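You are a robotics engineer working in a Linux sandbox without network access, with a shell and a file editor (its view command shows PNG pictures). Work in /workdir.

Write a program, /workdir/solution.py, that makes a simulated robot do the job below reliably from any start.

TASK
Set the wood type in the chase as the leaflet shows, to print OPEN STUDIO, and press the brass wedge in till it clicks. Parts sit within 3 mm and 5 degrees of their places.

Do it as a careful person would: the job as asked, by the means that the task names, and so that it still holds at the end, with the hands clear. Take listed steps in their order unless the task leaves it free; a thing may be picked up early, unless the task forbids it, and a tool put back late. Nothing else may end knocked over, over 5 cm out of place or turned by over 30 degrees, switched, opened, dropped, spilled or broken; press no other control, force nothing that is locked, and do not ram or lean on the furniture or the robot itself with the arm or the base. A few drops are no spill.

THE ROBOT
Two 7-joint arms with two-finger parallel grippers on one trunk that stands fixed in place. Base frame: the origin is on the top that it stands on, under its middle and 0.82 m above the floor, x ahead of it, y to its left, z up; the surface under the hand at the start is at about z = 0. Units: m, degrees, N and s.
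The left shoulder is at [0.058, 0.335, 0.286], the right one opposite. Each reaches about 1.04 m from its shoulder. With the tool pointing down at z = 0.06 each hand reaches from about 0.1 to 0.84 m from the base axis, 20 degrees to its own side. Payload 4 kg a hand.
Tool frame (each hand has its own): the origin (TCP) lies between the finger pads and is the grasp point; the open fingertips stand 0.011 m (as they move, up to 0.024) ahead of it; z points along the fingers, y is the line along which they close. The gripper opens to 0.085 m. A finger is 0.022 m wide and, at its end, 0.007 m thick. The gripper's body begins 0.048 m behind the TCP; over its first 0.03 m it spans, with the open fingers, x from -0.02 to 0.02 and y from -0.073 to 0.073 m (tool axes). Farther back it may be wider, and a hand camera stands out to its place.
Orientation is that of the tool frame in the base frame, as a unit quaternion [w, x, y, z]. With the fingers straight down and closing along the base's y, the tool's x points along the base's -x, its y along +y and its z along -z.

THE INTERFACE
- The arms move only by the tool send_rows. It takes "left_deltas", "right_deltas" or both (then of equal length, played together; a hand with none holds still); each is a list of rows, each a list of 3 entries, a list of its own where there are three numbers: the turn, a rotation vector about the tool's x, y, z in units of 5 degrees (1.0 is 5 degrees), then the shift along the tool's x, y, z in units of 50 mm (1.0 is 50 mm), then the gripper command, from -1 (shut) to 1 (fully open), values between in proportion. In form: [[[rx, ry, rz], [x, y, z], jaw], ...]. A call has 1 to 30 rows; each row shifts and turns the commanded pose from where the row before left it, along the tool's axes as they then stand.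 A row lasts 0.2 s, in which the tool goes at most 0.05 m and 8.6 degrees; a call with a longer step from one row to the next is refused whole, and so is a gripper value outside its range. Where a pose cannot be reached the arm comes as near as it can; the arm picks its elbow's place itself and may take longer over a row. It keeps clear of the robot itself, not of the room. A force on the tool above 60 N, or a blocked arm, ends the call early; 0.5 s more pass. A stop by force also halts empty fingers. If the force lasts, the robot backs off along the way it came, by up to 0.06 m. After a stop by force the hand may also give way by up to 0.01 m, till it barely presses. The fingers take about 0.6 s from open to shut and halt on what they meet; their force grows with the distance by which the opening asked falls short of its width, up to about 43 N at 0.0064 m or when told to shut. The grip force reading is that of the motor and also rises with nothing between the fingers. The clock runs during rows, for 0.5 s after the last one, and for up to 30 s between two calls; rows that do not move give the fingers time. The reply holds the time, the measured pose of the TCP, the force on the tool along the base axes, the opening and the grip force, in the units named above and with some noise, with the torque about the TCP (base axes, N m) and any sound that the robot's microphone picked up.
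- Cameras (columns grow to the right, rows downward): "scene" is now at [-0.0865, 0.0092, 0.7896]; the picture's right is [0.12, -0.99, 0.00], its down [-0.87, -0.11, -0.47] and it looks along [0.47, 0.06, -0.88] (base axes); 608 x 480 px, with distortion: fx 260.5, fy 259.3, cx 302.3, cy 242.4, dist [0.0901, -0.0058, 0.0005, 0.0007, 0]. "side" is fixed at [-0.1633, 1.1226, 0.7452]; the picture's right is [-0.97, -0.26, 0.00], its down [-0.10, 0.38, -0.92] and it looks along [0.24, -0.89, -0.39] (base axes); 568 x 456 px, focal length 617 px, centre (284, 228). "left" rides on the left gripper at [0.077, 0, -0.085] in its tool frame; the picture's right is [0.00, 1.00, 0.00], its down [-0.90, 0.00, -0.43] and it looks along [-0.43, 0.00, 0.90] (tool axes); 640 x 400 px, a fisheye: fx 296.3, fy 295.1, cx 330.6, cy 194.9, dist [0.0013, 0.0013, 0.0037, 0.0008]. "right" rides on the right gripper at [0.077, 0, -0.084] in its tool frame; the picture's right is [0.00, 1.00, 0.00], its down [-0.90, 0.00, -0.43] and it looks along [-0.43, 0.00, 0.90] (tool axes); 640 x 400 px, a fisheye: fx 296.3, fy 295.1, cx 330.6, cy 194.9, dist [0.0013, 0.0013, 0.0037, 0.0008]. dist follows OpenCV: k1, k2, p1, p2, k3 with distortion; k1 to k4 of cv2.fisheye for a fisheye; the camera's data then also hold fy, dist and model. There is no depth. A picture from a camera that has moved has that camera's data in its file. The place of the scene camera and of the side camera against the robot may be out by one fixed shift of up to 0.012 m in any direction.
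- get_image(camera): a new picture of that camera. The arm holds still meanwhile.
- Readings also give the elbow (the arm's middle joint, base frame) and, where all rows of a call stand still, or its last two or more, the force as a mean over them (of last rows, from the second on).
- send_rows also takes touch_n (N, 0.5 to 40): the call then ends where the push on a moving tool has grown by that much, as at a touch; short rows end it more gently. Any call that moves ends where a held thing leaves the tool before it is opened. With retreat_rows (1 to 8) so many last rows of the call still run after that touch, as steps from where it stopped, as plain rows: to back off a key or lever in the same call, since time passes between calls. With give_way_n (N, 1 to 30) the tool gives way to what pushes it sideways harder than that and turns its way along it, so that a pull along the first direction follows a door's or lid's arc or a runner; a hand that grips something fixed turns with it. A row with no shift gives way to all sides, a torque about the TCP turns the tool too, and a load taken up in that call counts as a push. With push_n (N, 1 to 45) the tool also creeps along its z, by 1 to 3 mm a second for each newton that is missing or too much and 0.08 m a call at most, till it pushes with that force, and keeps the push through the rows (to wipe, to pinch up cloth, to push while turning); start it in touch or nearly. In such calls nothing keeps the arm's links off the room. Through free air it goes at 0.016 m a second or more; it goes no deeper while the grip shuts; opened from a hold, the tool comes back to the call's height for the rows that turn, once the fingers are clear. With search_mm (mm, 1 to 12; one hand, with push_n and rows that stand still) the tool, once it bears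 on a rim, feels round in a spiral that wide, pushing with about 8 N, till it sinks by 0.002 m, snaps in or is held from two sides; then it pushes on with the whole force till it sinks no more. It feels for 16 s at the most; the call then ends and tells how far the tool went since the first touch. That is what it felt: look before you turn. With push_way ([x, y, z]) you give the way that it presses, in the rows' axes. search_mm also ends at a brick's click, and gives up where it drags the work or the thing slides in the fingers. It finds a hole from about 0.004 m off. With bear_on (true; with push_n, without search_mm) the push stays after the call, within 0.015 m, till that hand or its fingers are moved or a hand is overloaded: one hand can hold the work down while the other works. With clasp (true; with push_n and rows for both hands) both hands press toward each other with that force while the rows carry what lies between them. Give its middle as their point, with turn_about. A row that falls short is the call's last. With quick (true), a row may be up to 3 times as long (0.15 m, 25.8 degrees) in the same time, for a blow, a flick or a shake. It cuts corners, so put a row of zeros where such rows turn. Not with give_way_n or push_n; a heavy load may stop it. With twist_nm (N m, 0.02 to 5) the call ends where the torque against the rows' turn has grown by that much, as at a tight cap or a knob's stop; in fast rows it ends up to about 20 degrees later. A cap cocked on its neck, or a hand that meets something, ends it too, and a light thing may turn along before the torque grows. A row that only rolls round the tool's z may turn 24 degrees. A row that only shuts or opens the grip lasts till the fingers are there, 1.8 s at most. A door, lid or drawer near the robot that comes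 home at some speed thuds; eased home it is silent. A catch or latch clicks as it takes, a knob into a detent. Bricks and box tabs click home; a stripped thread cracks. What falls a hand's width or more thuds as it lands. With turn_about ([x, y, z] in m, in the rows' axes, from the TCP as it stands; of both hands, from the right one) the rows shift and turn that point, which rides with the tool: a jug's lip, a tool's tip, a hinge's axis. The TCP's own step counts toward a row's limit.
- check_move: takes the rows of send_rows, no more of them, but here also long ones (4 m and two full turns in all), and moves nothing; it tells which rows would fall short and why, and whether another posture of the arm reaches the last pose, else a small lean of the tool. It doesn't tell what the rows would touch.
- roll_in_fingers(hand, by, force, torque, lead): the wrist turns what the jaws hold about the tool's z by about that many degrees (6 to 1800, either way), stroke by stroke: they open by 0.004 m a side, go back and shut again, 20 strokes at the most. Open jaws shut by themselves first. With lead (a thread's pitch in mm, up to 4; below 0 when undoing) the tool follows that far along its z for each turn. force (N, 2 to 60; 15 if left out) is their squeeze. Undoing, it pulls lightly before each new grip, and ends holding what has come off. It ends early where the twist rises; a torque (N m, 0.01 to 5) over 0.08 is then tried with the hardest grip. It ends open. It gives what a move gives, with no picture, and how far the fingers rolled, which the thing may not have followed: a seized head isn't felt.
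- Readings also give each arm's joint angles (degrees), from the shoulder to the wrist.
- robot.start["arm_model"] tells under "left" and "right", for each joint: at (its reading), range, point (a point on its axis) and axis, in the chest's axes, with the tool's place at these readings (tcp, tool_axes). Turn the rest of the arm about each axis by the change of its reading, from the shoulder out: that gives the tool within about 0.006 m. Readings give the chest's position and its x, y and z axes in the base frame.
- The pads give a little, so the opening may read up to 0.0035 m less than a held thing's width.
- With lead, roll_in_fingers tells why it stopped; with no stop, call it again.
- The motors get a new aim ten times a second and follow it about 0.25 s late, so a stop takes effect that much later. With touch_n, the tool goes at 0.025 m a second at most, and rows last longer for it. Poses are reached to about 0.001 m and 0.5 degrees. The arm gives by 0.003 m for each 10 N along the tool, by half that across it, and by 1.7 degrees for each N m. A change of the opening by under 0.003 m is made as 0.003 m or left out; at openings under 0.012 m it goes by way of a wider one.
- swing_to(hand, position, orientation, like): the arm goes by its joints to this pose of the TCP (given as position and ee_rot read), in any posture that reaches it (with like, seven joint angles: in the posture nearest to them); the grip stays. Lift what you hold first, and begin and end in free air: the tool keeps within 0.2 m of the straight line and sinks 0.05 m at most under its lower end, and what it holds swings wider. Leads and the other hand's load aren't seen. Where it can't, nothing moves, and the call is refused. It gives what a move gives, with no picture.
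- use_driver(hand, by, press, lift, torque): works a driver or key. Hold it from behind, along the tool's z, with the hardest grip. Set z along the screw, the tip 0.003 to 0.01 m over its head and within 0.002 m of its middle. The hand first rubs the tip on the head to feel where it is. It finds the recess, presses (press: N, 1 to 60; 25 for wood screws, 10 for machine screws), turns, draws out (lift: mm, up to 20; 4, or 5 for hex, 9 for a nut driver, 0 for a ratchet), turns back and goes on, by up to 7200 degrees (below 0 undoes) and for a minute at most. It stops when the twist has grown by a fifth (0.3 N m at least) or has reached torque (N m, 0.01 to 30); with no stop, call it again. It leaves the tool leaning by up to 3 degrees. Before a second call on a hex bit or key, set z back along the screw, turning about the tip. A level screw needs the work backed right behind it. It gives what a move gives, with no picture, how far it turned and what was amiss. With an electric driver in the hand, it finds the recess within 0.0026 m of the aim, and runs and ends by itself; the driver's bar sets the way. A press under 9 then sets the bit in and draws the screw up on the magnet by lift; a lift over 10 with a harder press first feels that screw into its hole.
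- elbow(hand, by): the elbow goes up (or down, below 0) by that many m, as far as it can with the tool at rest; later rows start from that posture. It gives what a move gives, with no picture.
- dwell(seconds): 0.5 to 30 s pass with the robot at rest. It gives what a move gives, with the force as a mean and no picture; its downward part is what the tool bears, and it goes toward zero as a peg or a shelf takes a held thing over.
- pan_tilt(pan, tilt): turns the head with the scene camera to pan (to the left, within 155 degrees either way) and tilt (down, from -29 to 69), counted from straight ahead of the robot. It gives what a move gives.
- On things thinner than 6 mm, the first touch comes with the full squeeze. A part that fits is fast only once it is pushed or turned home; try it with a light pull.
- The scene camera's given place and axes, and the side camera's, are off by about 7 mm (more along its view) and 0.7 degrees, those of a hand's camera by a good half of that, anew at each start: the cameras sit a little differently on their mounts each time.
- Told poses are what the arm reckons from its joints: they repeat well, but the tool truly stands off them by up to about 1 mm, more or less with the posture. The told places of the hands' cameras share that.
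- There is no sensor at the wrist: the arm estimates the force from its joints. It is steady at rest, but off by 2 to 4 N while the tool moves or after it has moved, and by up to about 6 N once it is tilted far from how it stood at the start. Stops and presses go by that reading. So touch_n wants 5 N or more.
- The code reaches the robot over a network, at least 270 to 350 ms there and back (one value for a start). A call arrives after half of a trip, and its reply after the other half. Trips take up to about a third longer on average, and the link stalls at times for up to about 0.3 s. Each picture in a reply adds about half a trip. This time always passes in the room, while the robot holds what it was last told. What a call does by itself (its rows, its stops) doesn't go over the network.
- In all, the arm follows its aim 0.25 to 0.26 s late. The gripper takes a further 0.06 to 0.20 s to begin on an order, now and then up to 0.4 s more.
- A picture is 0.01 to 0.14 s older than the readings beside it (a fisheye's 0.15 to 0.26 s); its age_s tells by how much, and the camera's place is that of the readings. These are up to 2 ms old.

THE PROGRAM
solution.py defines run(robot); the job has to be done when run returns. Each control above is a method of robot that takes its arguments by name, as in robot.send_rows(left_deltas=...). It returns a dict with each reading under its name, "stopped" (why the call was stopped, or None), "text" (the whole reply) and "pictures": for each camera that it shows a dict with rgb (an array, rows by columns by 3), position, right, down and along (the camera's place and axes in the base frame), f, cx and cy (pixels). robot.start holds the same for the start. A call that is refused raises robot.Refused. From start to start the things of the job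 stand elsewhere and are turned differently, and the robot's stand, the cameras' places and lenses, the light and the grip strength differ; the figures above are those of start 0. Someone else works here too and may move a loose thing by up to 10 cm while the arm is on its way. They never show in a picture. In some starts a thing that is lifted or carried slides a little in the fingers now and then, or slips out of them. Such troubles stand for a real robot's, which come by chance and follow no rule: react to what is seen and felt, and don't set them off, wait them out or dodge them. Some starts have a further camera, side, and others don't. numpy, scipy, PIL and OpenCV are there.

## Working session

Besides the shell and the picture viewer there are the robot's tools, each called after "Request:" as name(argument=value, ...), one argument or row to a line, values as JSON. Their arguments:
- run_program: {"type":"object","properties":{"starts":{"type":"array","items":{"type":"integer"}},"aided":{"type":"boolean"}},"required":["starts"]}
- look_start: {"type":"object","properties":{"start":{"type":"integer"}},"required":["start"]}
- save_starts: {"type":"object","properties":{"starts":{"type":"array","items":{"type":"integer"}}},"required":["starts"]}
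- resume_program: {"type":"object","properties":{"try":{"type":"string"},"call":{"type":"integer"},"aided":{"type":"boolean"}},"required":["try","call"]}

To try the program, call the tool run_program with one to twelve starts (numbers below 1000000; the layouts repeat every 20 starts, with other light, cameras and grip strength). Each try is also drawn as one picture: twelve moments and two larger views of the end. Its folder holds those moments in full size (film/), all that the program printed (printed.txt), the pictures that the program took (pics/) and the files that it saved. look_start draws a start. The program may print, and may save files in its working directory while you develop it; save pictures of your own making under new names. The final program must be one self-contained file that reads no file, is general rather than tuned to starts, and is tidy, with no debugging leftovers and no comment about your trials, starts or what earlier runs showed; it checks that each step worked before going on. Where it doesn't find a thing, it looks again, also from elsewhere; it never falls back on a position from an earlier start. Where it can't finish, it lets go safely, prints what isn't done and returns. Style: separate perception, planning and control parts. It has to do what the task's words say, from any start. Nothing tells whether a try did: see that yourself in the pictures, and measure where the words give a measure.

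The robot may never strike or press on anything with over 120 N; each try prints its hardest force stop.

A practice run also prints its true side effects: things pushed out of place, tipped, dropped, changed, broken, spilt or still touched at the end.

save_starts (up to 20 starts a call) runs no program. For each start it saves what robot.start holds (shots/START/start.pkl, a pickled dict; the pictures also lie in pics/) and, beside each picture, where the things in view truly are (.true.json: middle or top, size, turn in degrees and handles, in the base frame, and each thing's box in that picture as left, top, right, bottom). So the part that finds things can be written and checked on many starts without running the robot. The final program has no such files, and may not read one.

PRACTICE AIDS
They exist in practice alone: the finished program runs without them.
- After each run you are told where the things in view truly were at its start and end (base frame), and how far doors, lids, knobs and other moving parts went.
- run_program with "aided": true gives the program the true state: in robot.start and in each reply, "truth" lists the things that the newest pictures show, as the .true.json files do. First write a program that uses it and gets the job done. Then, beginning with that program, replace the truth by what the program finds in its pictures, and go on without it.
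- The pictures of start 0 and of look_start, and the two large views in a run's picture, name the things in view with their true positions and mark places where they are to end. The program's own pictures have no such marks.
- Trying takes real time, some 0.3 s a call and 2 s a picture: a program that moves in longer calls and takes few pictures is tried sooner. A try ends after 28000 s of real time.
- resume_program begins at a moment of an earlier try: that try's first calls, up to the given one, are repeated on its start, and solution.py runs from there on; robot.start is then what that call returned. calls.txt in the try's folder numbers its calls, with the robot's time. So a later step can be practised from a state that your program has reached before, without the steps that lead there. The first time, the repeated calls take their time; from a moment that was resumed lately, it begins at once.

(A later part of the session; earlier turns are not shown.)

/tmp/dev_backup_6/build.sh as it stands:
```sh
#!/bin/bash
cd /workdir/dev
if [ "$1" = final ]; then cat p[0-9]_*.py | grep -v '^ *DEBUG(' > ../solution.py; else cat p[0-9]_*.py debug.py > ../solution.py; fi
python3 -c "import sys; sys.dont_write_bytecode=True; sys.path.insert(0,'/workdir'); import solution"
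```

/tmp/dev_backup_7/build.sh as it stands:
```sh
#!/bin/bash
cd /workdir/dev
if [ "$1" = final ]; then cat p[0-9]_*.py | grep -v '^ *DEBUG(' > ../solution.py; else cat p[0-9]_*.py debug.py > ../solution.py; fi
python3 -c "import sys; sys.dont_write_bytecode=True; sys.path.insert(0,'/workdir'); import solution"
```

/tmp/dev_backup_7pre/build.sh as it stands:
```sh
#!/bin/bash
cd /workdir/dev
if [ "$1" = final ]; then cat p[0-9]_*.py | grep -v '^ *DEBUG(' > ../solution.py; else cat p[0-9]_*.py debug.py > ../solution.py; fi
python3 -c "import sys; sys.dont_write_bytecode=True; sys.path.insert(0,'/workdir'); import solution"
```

```bash
cd /workdir; sed -n 1561,1900p solution.py
```

```text
        return self.reading["stopped"]

    def is_at(self, tool):
        error = step_between(tool, self.tool)
        return np.linalg.norm(error[:3]) < 5 * MM and np.linalg.norm(error[3:]) < 2 * DEG

    def travel(self, goal, opening=None):
        """Go to a pose in free air and come to rest there."""
        way = self.plan(self.angles, self.aim, goal)[0]
        while way:
            count = len(way) if self.astray else self.mind_elbow(way)
            stopped = self.move(way[:count], opening=opening, rest=int(count == len(way)))
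            if stopped:
                raise Setback(f"the {self.hand} arm stopped on its way: {stopped}")
            way = way[count:]

    def mind_elbow(self, way):
        """Swing the elbow if the way asks for it; gives how many of its poses may then follow."""
        wanted = self.linkage.next_leg(self.angles, way)[0]
        rise = (self.linkage.elbow(wanted) - self.linkage.elbow(self.angles))[2]
        if abs(rise) > 0.01:
            self.reading = self.robot.elbow(hand=self.hand, by=float(rise))
        return max(len(self.linkage.postures(self.angles, way)) - 1, 1)

    def swing(self, goal, posture):
        """Go to a pose by the joints, in a posture like the given one; tells whether that worked."""
        x, y, z, w = Rotation.from_matrix(goal[:3, :3]).as_quat()
        try:
            self.reading = self.robot.swing_to(hand=self.hand, position=goal[:3, 3].tolist(),
                                               orientation=[w, x, y, z], like=posture)
        except self.robot.Refused:
            return False
        self.aim = self.tool
        return not self.reading["stopped"]

    def unwind(self):
        """Roll the wrist halfway back, point the fingers down and rise; tells whether that worked."""
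        rolled = pose(self.aim[:3, 3], self.linkage.forward(self.angles * [1, 1, 1, 1, 1, 1, 0.5])[0][:3, :3])
        down = level(rolled @ FINGERS_DOWN, rolled[2, 3]) @ FINGERS_DOWN
        return self.move([rolled, down, lifted(down, 0.22)], step=20 * MM) is None

    def feel(self, goal, step=4 * MM):
        """Go slowly and straight to a pose, or till something is touched; gives the way left."""
        self.move([goal], step=step, touch_n=7)
        return np.linalg.norm(goal[:3, 3] - self.tool[:3, 3])

    def press(self, force):
        """Press along the fingers with a force, for a moment."""
        self.move([], rest=8, push_n=force)
        self.aim = self.tool

    def rise(self, height=TRAVEL_HEIGHT, step=15 * MM):
        self.move([lifted(self.aim, height)], step=step)

    def set_opening(self, opening):
        self.move([], opening=opening)


# ======================================================================================
# Control: the job
# ======================================================================================

@dataclass
class Load:
    """A part in the fingers, with the grasp and the pose that it was taken from."""
    part: Body
    grasp: Grasp
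    origin: np.ndarray


class Typesetter:
    TRIES = 24          # steps that may be spent on one slot

    def __init__(self, robot):
        self.robot = robot
        self.arms = {hand: Arm(robot, hand) for hand in ("right", "left")}
        self.world = World()
        self.slots = lay_out()
        self.active = None
        self.load = None
        self.begun = False
        self.clicked = False

    # ---- the arms' turns

    def withdraw(self, arm):
        """Bring an arm from wherever it starts to its parking place and its working posture."""
        (x, y, z), parking = arm.aim[:3, 3], PARKING[arm.hand]
        way = [(x - 0.02, y, max(z - 0.06, min(z, 0.28))), (0.3, y, parking[2]),
               (0.3, 0.55 * SIDE[arm.hand], parking[2]), parking]
        arm.move([pose(point, arm.aim[:3, :3]) for point in way], step=30 * MM, opening=FULLY_OPEN)
        if not all(arm.swing(upright(arm.hand, *parking), posture) for posture in POSTURES[arm.hand]):
            raise Setback(f"the {arm.hand} arm can't take up its working posture")

    def park(self):
        """Take the working arm out of the way; by its joints if it can't otherwise regain its posture."""
        if self.active:
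            arm, parking = self.active, upright(self.active.hand, *PARKING[self.active.hand])
            if arm.cramped and arm.unwind():
                arm.swing(parking, POSTURES[arm.hand][-1])
            arm.travel(parking, FULLY_OPEN)
            if arm.astray:
                arm.swing(parking, POSTURES[arm.hand][-1])
            self.active = None

    def take(self, hand):
        """Make one arm the working one, with the other out of its way."""
        if self.active is not self.arms[hand]:
            self.park()
        self.active = self.arms[hand]
        return self.active

    def hands(self, place):
        """Both hands, first the one at work unless it would have to reach far across to the place."""
        return sorted(self.arms, key=lambda hand: (SIDE[hand] * place[1] < -0.2, self.arms[hand] is not self.active))

    def feasible(self, hand, stops, opening):
        """Whether a hand can go to each of the poses in turn."""
        return self.arms[hand].reach.allows(*stops, *map(lifted, stops)) and self.take(hand).can_visit(stops, opening)

    # ---- looking

    def begin(self):
        """Clear the view, measure the chase with both hands' cameras and find the parts."""
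        self.park()
        for arm in self.arms.values():
            self.withdraw(arm)
        self.find_chase()
        self.calibrate("left")
        self.world.board = level(self.world.chase.pose, BOARD_TOP)
        self.survey(self.world.on_bed(shift(x=-0.255))[:3, 3], 0.15, [LETTERS])
        self.calibrate("right")
        self.survey(self.world.on_bed(shift(x=0.23))[:3, 3], 0.12, KINDS[1:])
        self.begun = True

    def find_chase(self):
        """Find the chase roughly with the head's camera, turning the head if need be."""
        self.park()
        for aim in (None, (0, 62), (25, 62), (-25, 62)):
            if aim:
                self.robot.pan_tilt(pan=aim[0], tilt=aim[1])
            view = View(self.robot.get_image(camera="scene")["pictures"]["scene"])
            if self.world.find_chase(view, (0.3, 0.03), 0.33):
                return
        raise GiveUp("the chase is not to be seen")

    def calibrate(self, hand):
        """Learn how a hand's camera sits, and just where the chase is, from three sides."""
        for _ in range(3):
            arm, views = self.take(hand), []
            for spin, height in ((0, 0.17), (60 * DEG, 0.13), (-60 * DEG, 0.13)):
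                tool = arm.reach.skirt(upright(hand, *self.world.chase.pose[:2, 3], height, spin) @ shift(x=-0.03))
                if self.feasible(hand, [tool], FULLY_OPEN):
                    arm.travel(tool, FULLY_OPEN)
                    views.append(arm.look())
            if len(views) > 1 and self.world.find_chase(views[0], self.world.chase.pose[:2, 3], 0.12):
                mount, chase, support = fit_mount(views, self.world.chase)
                if support > 0.6:
                    arm.mount = mount
                    self.world.move_chase(chase.pose)
                    return
            self.find_chase()
        raise GiveUp("the chase can't be measured with the hand's camera")

    def look_down(self, centre, height, spin=0.0, aside=0.0):
        """A picture of a place from above, by whichever hand gets there."""
        for hand in self.hands(centre):
            tool = self.arms[hand].reach.skirt(upright(hand, *centre[:2], height, spin) @ shift(0.015, aside))
            if self.feasible(hand, [tool], FULLY_OPEN):
                self.active.travel(tool, FULLY_OPEN)
                return self.active.look()
        return None

    def survey(self, centre, radius, kinds=KINDS, height=0.22, spin=0.0):
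        """Search the board round a place; loose parts that are no longer there are forgotten."""
        view = self.look_down(centre, height, spin)
        if view is None:
            return
        if np.linalg.norm(centre[:2] - self.world.chase.pose[:2, 3]) < 0.15:
            self.follow_chase(view)
        for kind in kinds:
            known = [part for part in self.world.near(centre, radius) if part.shape in kind and view.shows(part)]
            found = self.world.scan(view, kind, centre, radius)
            self.dismiss([part for part in known if part not in found])

    def is_set(self, part):
        return any(slot.done and slot.part is part for slot in self.slots)

    def dismiss(self, parts):
        """Forget parts that were not seen, except those that are set, which only a review may undo."""
        for part in parts:
            if not self.is_set(part):
                self.world.forget(part)

    def hunt(self, shape, place, near=False):
        """Search round a place for a part that may lie any way up, then from close by; tells whether it is found."""
        rounds = [(0.12, [(0.21, 65 * DEG), (0.23, 0), (0.21, -65 * DEG)])] if not near else []
        rounds += [(0.03, [(0.15, -80 * DEG, -0.08), (0.15, -45 * DEG), (0.15, 45 * DEG), (0.15, 80 * DEG, 0.08)])]
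        count = self.world.count(shape)
        for radius, stances in rounds:
            views = [view for view in (self.look_down(place, *stance) for stance in stances) if view]
            if len(views) < 2:
                return False
            doubtful = self.world.doubtful(views, self.world.near(place, 0.15))
            self.dismiss(doubtful)
            if self.world.count(shape) > count:
                return True
            part = find_fallen(self.world, views, shape, place, radius, doubtful)
            if part is None or not part.fallen:
                return part is not None or self.world.count(shape) > count
            place = part.middle
        print(f"{shape.name} lies tilted by {tilt(part.pose) / DEG:.0f} degrees")
        self.world.parts.append(part)
        return True

    def follow_chase(self, view):
        """Bring the model of the chase up to date, searching for it if it has been moved."""
        if not self.world.track_chase(view):
            if not self.world.find_chase(view, self.world.chase.pose[:2, 3], 0.13):
                self.find_chase()
            self.world.track_chase(view)

    def confirm(self, view, part):
        """Refit a part to a near view, or to one from aside, as gloss can hide it; else it is forgotten."""
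        arm, start = self.active, self.active.aim
        for aside in (None, (-0.055, 0.03), (0, -0.06)):
            if aside:
                stance = arm.reach.skirt(start @ shift(*aside, -0.02))
                if not arm.can_visit([stance, start], arm.asked_opening):
                    continue
                arm.travel(stance)
                view = arm.look()
            self.world.register(part)
            if part in self.world.scan(view, family(part.shape), part.middle, 15 * MM):
                return arm.travel(start) if aside else None
        self.world.forget(part)
        raise Setback(f"{part.shape.name} is not where it was")

    def inspect(self, arm, part):
        """Measure the chase, a part that has just come into it, and the others."""
        view = arm.look()
        if not self.world.track_chase(view):
            raise Setback("the chase is not where it was")
        self.confirm(view, part)
        self.world.refit(view, [other for other in self.world.contents() if other is not part])

    def review(self):
        """Look at all that has been set; a slot whose part isn't in its place is no longer done."""
        unseen = [slot.part for slot in self.slots if slot.done]
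        for x, height, spin in ((0, 0.14, 0), (0.03, 0.17, 40 * DEG), (-0.03, 0.17, -40 * DEG)):
            view = self.look_down(self.world.on_bed(shift(x))[:3, 3], height, spin) if unseen else None
            if view is not None:
                self.follow_chase(view)
                seen = self.world.refit(view, unseen)
                unseen = [part for part in unseen if part not in seen]
        for slot in self.slots:
            if slot.done and (slot.part in unseen or not slot.seats(self.world.in_chase(slot.part.pose), 2.3 * MM)):
                print(f"{slot.shape.name} is no longer in its place")
                slot.done = False
        for part in unseen:
            self.world.forget(part)

    def choose(self, slot):
        """The part for a slot, a fallen or a near one first; the board is searched if the model has none."""
        places = [self.world.on_bed(shift(x))[:3, 3] for x in (0, -0.24, 0.24)]
        searches = [functools.partial(self.survey, place, 0.2, KINDS, height, spin)
                    for height, spin in ((0.22, 0), (0.19, 50 * DEG)) for place in places]
        searches += [functools.partial(self.hunt, slot.shape, self.world.on_bed(shift(x))[:3, 3])
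                     for x in (0, -0.17, -0.32, 0.17, 0.32)]
        while True:
            spare = [part for part in self.world.parts if part.shape is slot.shape and not self.is_set(part)]
            if spare:
                return max(spare, key=lambda part: (part.fallen, self.world.holds(part.middle), part is slot.part,
                                                    part.middle[0]))
            if not searches:
                raise GiveUp(f"{slot.shape.name} is not to be found")
            searches.pop(0)()

    # ---- moving parts

    def line_before(self, slot):
        return [other for other in self.slots if other.done and other.y == slot.y and other.x > slot.x]

    def neighbour_edge(self, slot):
        """Where the line so far ends on its left, on the bed."""
        return min([self.world.in_chase(other.part.pose)[0, 3] - other.shape.size[0] / 2
                    for other in self.line_before(slot)], default=INSIDE[0] / 2)

    def setting_stops(self, slot, hand, part_pose):
        """The poses that a hand has to reach to set a part from where it stands."""
        grasp = setting_grasp(slot, hand)
        target = self.world.on_bed(setting_path(slot, self.neighbour_edge(slot))[-1])
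        stops = [part_pose @ grasp.tool, target @ grasp.tool]
        if slot.shape is not WEDGE:
            near = slot.y - slot.shape.size[1] / 2 - STAND_OFF - 4 * MM
            stops.append(self.world.on_bed(pushing_pose(slot, hand, slot.x, near)))
        return stops

    def bring(self, part, slot):
        """Stand a part in the chase if a hand can do so from where it is, else move it to a better place."""
        things, slot.toppled = obstacles(self.world, part), []
        for hand in self.hands(part.middle):
            grasp = setting_grasp(slot, hand)
            if (fingers_fit(things, part.pose, grasp)
                    and self.feasible(hand, self.setting_stops(slot, hand, part.pose), grasp.clear_opening)):
                self.pick(part, grasp)
                return self.stand_in_chase(slot)
        return self.rearrange(part, slot)

    def rearrange(self, part, slot):
        """Move a part to a better place or, if it is hemmed in, a neighbour that is still to be set."""
        if self.relay(part, slot):
            return
        felt, self.world.felt = self.world.felt, []
        for other, wanted in itertools.product([] if felt else self.world.parts, self.open_slots()):
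            if (other is not part and other.shape is wanted.shape and not self.is_set(other)
                    and overlap(other.outline(), part.outline(25 * MM)) and self.relay(other, wanted)):
                if part.fallen:     # it may have leant on its neighbour
                    self.world.forget(part)
                    self.hunt(part.shape, part.middle, near=True)
                return
        raise (Setback if felt else GiveUp)(f"{part.shape.name} can't be taken up as it lies")

    def relay(self, part, slot):
        """Move a part to a free place on the board, righting it as far as may be; tells whether there was a way."""
        things = obstacles(self.world, part)

        def can_set(place):
            return any(arm.reach.allows(*self.setting_stops(slot, hand, place))
                       and fingers_fit(things, place, setting_grasp(slot, hand)) for hand, arm in self.arms.items())

        reaches = {hand: self.arms[hand].reach for hand in self.hands(part.middle)}
        if part.shape is STRIP and tilt(part.pose) > 45 * DEG:
            for hand, grasps, stances, goal in upending_plans(self.world, part, reaches, can_set):
                low = [part.pose @ grasps[0].tool, *stances, goal @ grasps[1].tool]
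                high = [lifted(tool, UPENDING_HEIGHT) for tool in low]
                if self.feasible(hand, [low[0], *high[:2], *stances, *high[2:], low[3]], UPENDING_OPENING):
                    self.upend(part, grasps, stances, goal)
                    return True
        for hand, grasp, goal in itertools.islice(relay_plans(self.world, part, reaches, can_set, slot.toppled), 60):
```

```bash
cd /workdir; sed -n 1901,2175p solution.py
```

```text
            if self.feasible(hand, [part.pose @ grasp.tool, goal @ grasp.tool], grasp.clear_opening):
                print(f"moving {part.shape.name} to a better place")
                self.pick(part, grasp)
                slot.toppled += [self.load.origin] if tilt(self.load.origin) > 60 * DEG else []
                self.stand_on_board(goal)
                return True
        return False

    def upend(self, part, grasps, stances, goal):
        """Stand the strip on its end, go a quarter round it, take it again and lay it down."""
        arm = self.active
        print(f"turning {part.shape.name} off its side")
        self.pick(part, grasps[0])
        arm.rise(UPENDING_HEIGHT)
        arm.travel(lifted(stances[0], UPENDING_HEIGHT))
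        self.check_hold()
        standing = arm.feel(shift(z=-10 * MM) @ stances[0], 3 * MM) < 20 * MM
        if standing and arm.holds(grasps[0].width):
            arm.move([shift(z=0.5 * MM) @ arm.tool], rest=1)
            arm.set_opening(UPENDING_OPENING)
            self.load = None
            arm.travel(stances[1])
            arm.set_opening(0.0)
            self.load = Load(part, grasps[1], goal)
        arm.rise(UPENDING_HEIGHT)
        if not standing:
            raise Setback(f"{part.shape.name} met something on the board")
        self.check_hold()
        self.stand_on_board(goal)

    def pick(self, part, grasp):
        """Look at a part from just above, take it and lift it."""
        arm, origin, extra = self.active, part.pose, FALLEN_HEADROOM * part.fallen
        arm.travel(lifted(origin @ grasp.tool, TRAVEL_HEIGHT + extra), max(grasp.clear_opening, 64 * MM))
        if not part.fallen:
            self.confirm(arm.look(), part)
            change = step_between(origin, part.pose)
            if np.linalg.norm(change[:2]) > 8 * MM or abs(change[5]) > 8 * DEG:
                raise Setback(f"{part.shape.name} has been moved")
            origin = level(part.pose, part.pose[2, 3])
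        tool = origin @ grasp.tool
        arm.move([shift(z=26 * MM + extra) @ tool], step=15 * MM, opening=grasp.clear_opening, rest=1)
        if arm.feel(tool, 5 * MM) > 4 * MM:
            self.world.felt += under_fingertips(arm.tool, grasp)
            raise Setback(f"the fingers met something beside {part.shape.name}")
        self.world.felt = []
        arm.set_opening(0.0)
        self.world.forget(part)
        if not arm.holds(grasp.width):
            arm.set_opening(grasp.clear_opening)
            raise Setback(f"the fingers missed {part.shape.name}")
        self.load = Load(part, grasp, origin)
        arm.rise(max(TRAVEL_HEIGHT, arm.aim[2, 3] + extra) + extra)
        self.check_hold()

    def check_hold(self):
        if not self.active.holds(self.load.grasp.width):
            raise Setback(f"{self.load.part.shape.name} slipped in the fingers")

    def look_at_load(self):
        """Measure how the part sits in the fingers; gives the view."""
        self.check_hold()
        view, part, grasp = self.active.look(), self.load.part, self.load.grasp
        grasp.tool = fit_held(view, part.shape, grasp.tool)
        part.pose = view.tool @ inverse(grasp.tool)
        return view

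    def lower_to(self, place):
        """Let the part that is held down onto a place; tells whether it got there."""
        goal = place @ self.load.grasp.tool
        self.active.move([shift(z=26 * MM + FALLEN_HEADROOM * self.load.part.fallen) @ goal], step=15 * MM)
        return self.active.feel(shift(z=-0.5 * MM) @ goal, 5 * MM) < 9 * MM

    def release(self, opening):
        arm, part = self.active, self.load.part
        part.pose = arm.tool @ inverse(self.load.grasp.tool)
        arm.set_opening(opening)
        self.load = None
        if not part.fallen:
            self.world.register(part)
        arm.rise(arm.aim[2, 3] + 22 * MM + FALLEN_HEADROOM * part.fallen, 8 * MM)

    def stand_on_board(self, place):
        """Put the part that is held down at a place; one that had fallen is looked at afresh."""
        arm, part, grasp = self.active, self.load.part, self.load.grasp
        arm.travel(lifted(place @ grasp.tool, arm.aim[2, 3]))
        if not part.fallen:
            self.look_at_load()
        arrived = self.lower_to(place)
        self.check_hold()
        if not arrived:
            raise Setback(f"{part.shape.name} met something on the board")
        self.release(grasp.clear_opening)
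        if part.fallen and not self.hunt(part.shape, part.middle, near=True):
            raise Setback(f"{part.shape.name} is not where it was put")

    def stand_in_chase(self, slot):
        """Stand the part that is held just short of its place; the wedge is pressed home at once."""
        arm, part, grasp = self.active, self.load.part, self.load.grasp
        above, *steps = setting_path(slot, self.neighbour_edge(slot))
        arm.travel(lifted(self.world.on_bed(above) @ grasp.tool))
        if not self.world.track_chase(self.look_at_load(), [part]):
            raise Setback("the chase is not where it was")
        arm.sounds.clear()
        arm.move([self.world.on_bed(above) @ grasp.tool], step=10 * MM, rest=1)
        tight = slot.alone or slot.last
        for place in steps:
            asides = (0, 1.4, -1.4, 2.8, -2.8, 4.2, -4.2) if tight and place is steps[-1] else (0,)
            if not any(self.ease_to(shift(*aside * MM * grasp.tool[:2, 0]) @ place) for aside in asides):
                raise Setback(f"{part.shape.name} met something on its way into the chase")
        for other in self.line_before(slot):        # their gaps have been closed up
            place = self.world.in_chase(other.part.pose)
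            other.part.pose = self.world.on_bed(shift(other.x - place[0, 3]) @ place)
        if not tight:                               # a line that is let go under pressure springs back
            arm.move([shift(*-MM * self.world.chase.pose[:3, 0]) @ arm.tool], rest=1)
        if slot.shape is WEDGE:
            self.press_till_click()
            return self.release(grasp.width + 8 * MM)
        self.release(grasp.width + 3 * MM)
        part.pose = self.world.on_bed(steps[-1])

    def ease_to(self, place):
        """Take the part that is held to a pose on the bed; if it is stopped short, it comes back."""
        arm, before = self.active, self.active.aim
        goal = self.world.on_bed(place) @ self.load.grasp.tool
        if before[2, 3] > goal[2, 3] + 5 * MM and np.linalg.norm((goal - before)[:2, 3]) > MM:
            arm.move([lifted(goal, before[2, 3])], step=4 * MM, rest=1)
        way_left = arm.feel(goal)
        self.check_hold()
        if way_left < 6 * MM:
            return True
        arm.move([before], step=5 * MM)
        return False

    def press_till_click(self):
        for force in (26, 35, 44, None):
            self.clicked = any(word in sound for sound in self.active.sounds for word in ("click", "snap"))
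            if self.clicked or force is None:
                return
            self.active.press(force)

    def push_home(self, part, slot):
        """Push a part that stands in the chase up to the line before it, looking before and after."""
        def behind(hand, gap):
            x, y = self.world.in_chase(part.pose)[:2, 3]
            x = min(x, x + (slot.shape.size[0] - FINGER_WIDTH) / 2 - 1.5 * MM)
            return self.world.on_bed(pushing_pose(slot, hand, x, y - slot.shape.size[1] / 2 - gap))

        hand = next((hand for hand in self.hands(part.middle)
                     if self.arms[hand].reach.allows(behind(hand, 4 * MM))), None)
        if hand is None:
            raise GiveUp(f"no hand can push {part.shape.name} home")
        arm = self.take(hand)
        arm.travel(lifted(behind(hand, 4 * MM), 0.095), PUSH_OPENING)
        self.inspect(arm, part)
        place = self.world.in_chase(part.pose)
        if not slot.within_push(place) or slot.seats(place, 1.0 * MM):
            return
        start = behind(hand, 3 * MM + abs(np.sin(heading(place))) * FINGER_WIDTH / 2)
        end = behind(hand, place[1, 3] - slot.y - 0.4 * MM)
        arm.move([shift(z=20 * MM) @ start], step=15 * MM)
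        if arm.feel(start, 5 * MM) > 4 * MM:
            raise Setback(f"the finger met something behind {part.shape.name}")
        arm.feel(end, 3 * MM)
        part.pose = self.world.on_bed(shift(place[0, 3], slot.y))
        back = shift(*unit(start[:3, 3] - end[:3, 3]) * 3 * MM) @ arm.aim
        arm.move([back, lifted(back, 0.095)], step=12 * MM, rest=1)
        self.inspect(arm, part)

    # ---- the order of work

    def advance(self, slot):
        """Do the next thing that a slot needs."""
        if self.active and (self.active.astray or self.active.cramped):
            self.park()
        slot.part = part = self.choose(slot)
        place = self.world.in_chase(part.pose)
        if part.fallen:
            self.rearrange(part, slot)
        elif slot.shape is WEDGE:
            if self.clicked:
                slot.done = True
                return self.review()
            self.review()
            if self.open_slots() == [slot]:
                self.bring(part, slot)
        elif slot.seats(place, 1.0 * MM):
            slot.done = True
            print(f"{slot.shape.name} is set")
        elif slot.within_push(place):
            self.push_home(part, slot)
        else:
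            self.bring(part, slot)

    def free_hand(self):
        """Lift the working hand clear and put back what it still holds; tells whether it had lost that."""
        arm, load = self.active, self.load
        arm.rise(TRAVEL_HEIGHT + FALLEN_HEADROOM)
        if load and arm.opening > 3 * MM:
            arm.travel(lifted(load.origin @ load.grasp.tool, arm.aim[2, 3]))
            self.lower_to(load.origin)
        lost = load is not None and arm.opening <= 3 * MM
        if load and not lost:
            self.release(load.grasp.clear_opening)
        self.load = None
        return lost

    def recover(self, slot):
        """Free the hand, look round the place where things went wrong, and account for the slot's part.

        The search for upright parts is kept away from one that may have fallen.
        """
        arm, fallen = self.active, slot.part is not None and slot.part.fallen
        trouble = place = (arm.tool if arm else self.world.chase.pose)[:3, 3]
        if arm:
            if self.free_hand():
                print(f"{slot.shape.name} has slipped out of the fingers")
                fallen = True
            place = arm.tool[:3, 3]
        radius = min(np.linalg.norm((trouble - place)[:2]) - 0.05, 0.14) if fallen else 0.14
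        if radius > 0.03:
            self.survey(trouble, radius)
        self.world.parts = [part for part in self.world.parts if not part.fallen]
        needed = sum(other.shape is slot.shape for other in self.slots)
        if self.world.count(slot.shape) < needed and self.hunt(slot.shape, place):
            return
        if np.linalg.norm(trouble[:2] - self.world.chase.pose[:2, 3]) < 0.13:
            self.review()

    def open_slots(self):
        """The slots that are still to be filled, or whose part has been lost from sight."""
        for slot in self.slots:
            slot.done = slot.done and slot.part in self.world.parts
        return [slot for slot in self.slots if not slot.done]

    def work(self):
        troubled = None
        while self.open_slots():
            slot = troubled or self.open_slots()[0]
            slot.steps += 1
            if slot.steps > self.TRIES:
                raise GiveUp(f"{slot.shape.name} would not go into its place")
            try:
                if not self.begun:
                    self.begin()
                elif troubled:
                    self.recover(slot)
                else:
                    self.advance(slot)
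                troubled = None
            except Setback as setback:
                print(f"another try: {setback}")
                troubled = slot

    def leave(self):
        """Put down whatever is held and take the hands away."""
        for _ in range(3):
            try:
                if self.load:
                    self.free_hand()
                return self.park()
            except (Setback, self.robot.Refused) as reason:
                print(f"trouble in taking the hands away: {reason}")


def run(robot):
    job = Typesetter(robot)
    try:
        job.work()
        print("OPEN STUDIO is set and the wedge has clicked home")
    except (GiveUp, Setback, robot.Refused) as reason:
        missing = ", ".join(slot.shape.name for slot in job.open_slots())
        print(f"not done, because {reason}; still to be set: {missing}")
    finally:
        job.leave()
```

```bash
cd /workdir/dev; tail -c 200 p5_plan.py | cat -A | tail -3; printf '\n\n' >> p5_plan.py; ./build.sh final; grep -n -B3 -A3 'Control: the arms' ../solution.py; python3 -m pyflakes ../solution.py 2>&1 | head; python3 -m pycodestyle --max-line-length=120 ../solution.py 2>&1 | head; awk 'length>120' ../solution.py | wc -l; rm -rf /tmp/dev_backup_8; cp -r /workdir/dev /tmp/dev_backup_8; md5sum ../solution.py
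```

```text
irst, before = upending_grasp(present_attitude(part), spin)$
        if workable(world, things, reach, part.pose, first):$
            yield from itertools.islice(plans(hand, reach, first, before), 10)$
1443-
1444-
1445-# ======================================================================================
1446:# Control: the arms
1447-# ======================================================================================
1448-
1449-class Setback(Exception):
python3.13: No module named pyflakes
python3.13: No module named pycodestyle
0
1d33da70ef07e4815ef174acf35a45a0  ../solution.py
```

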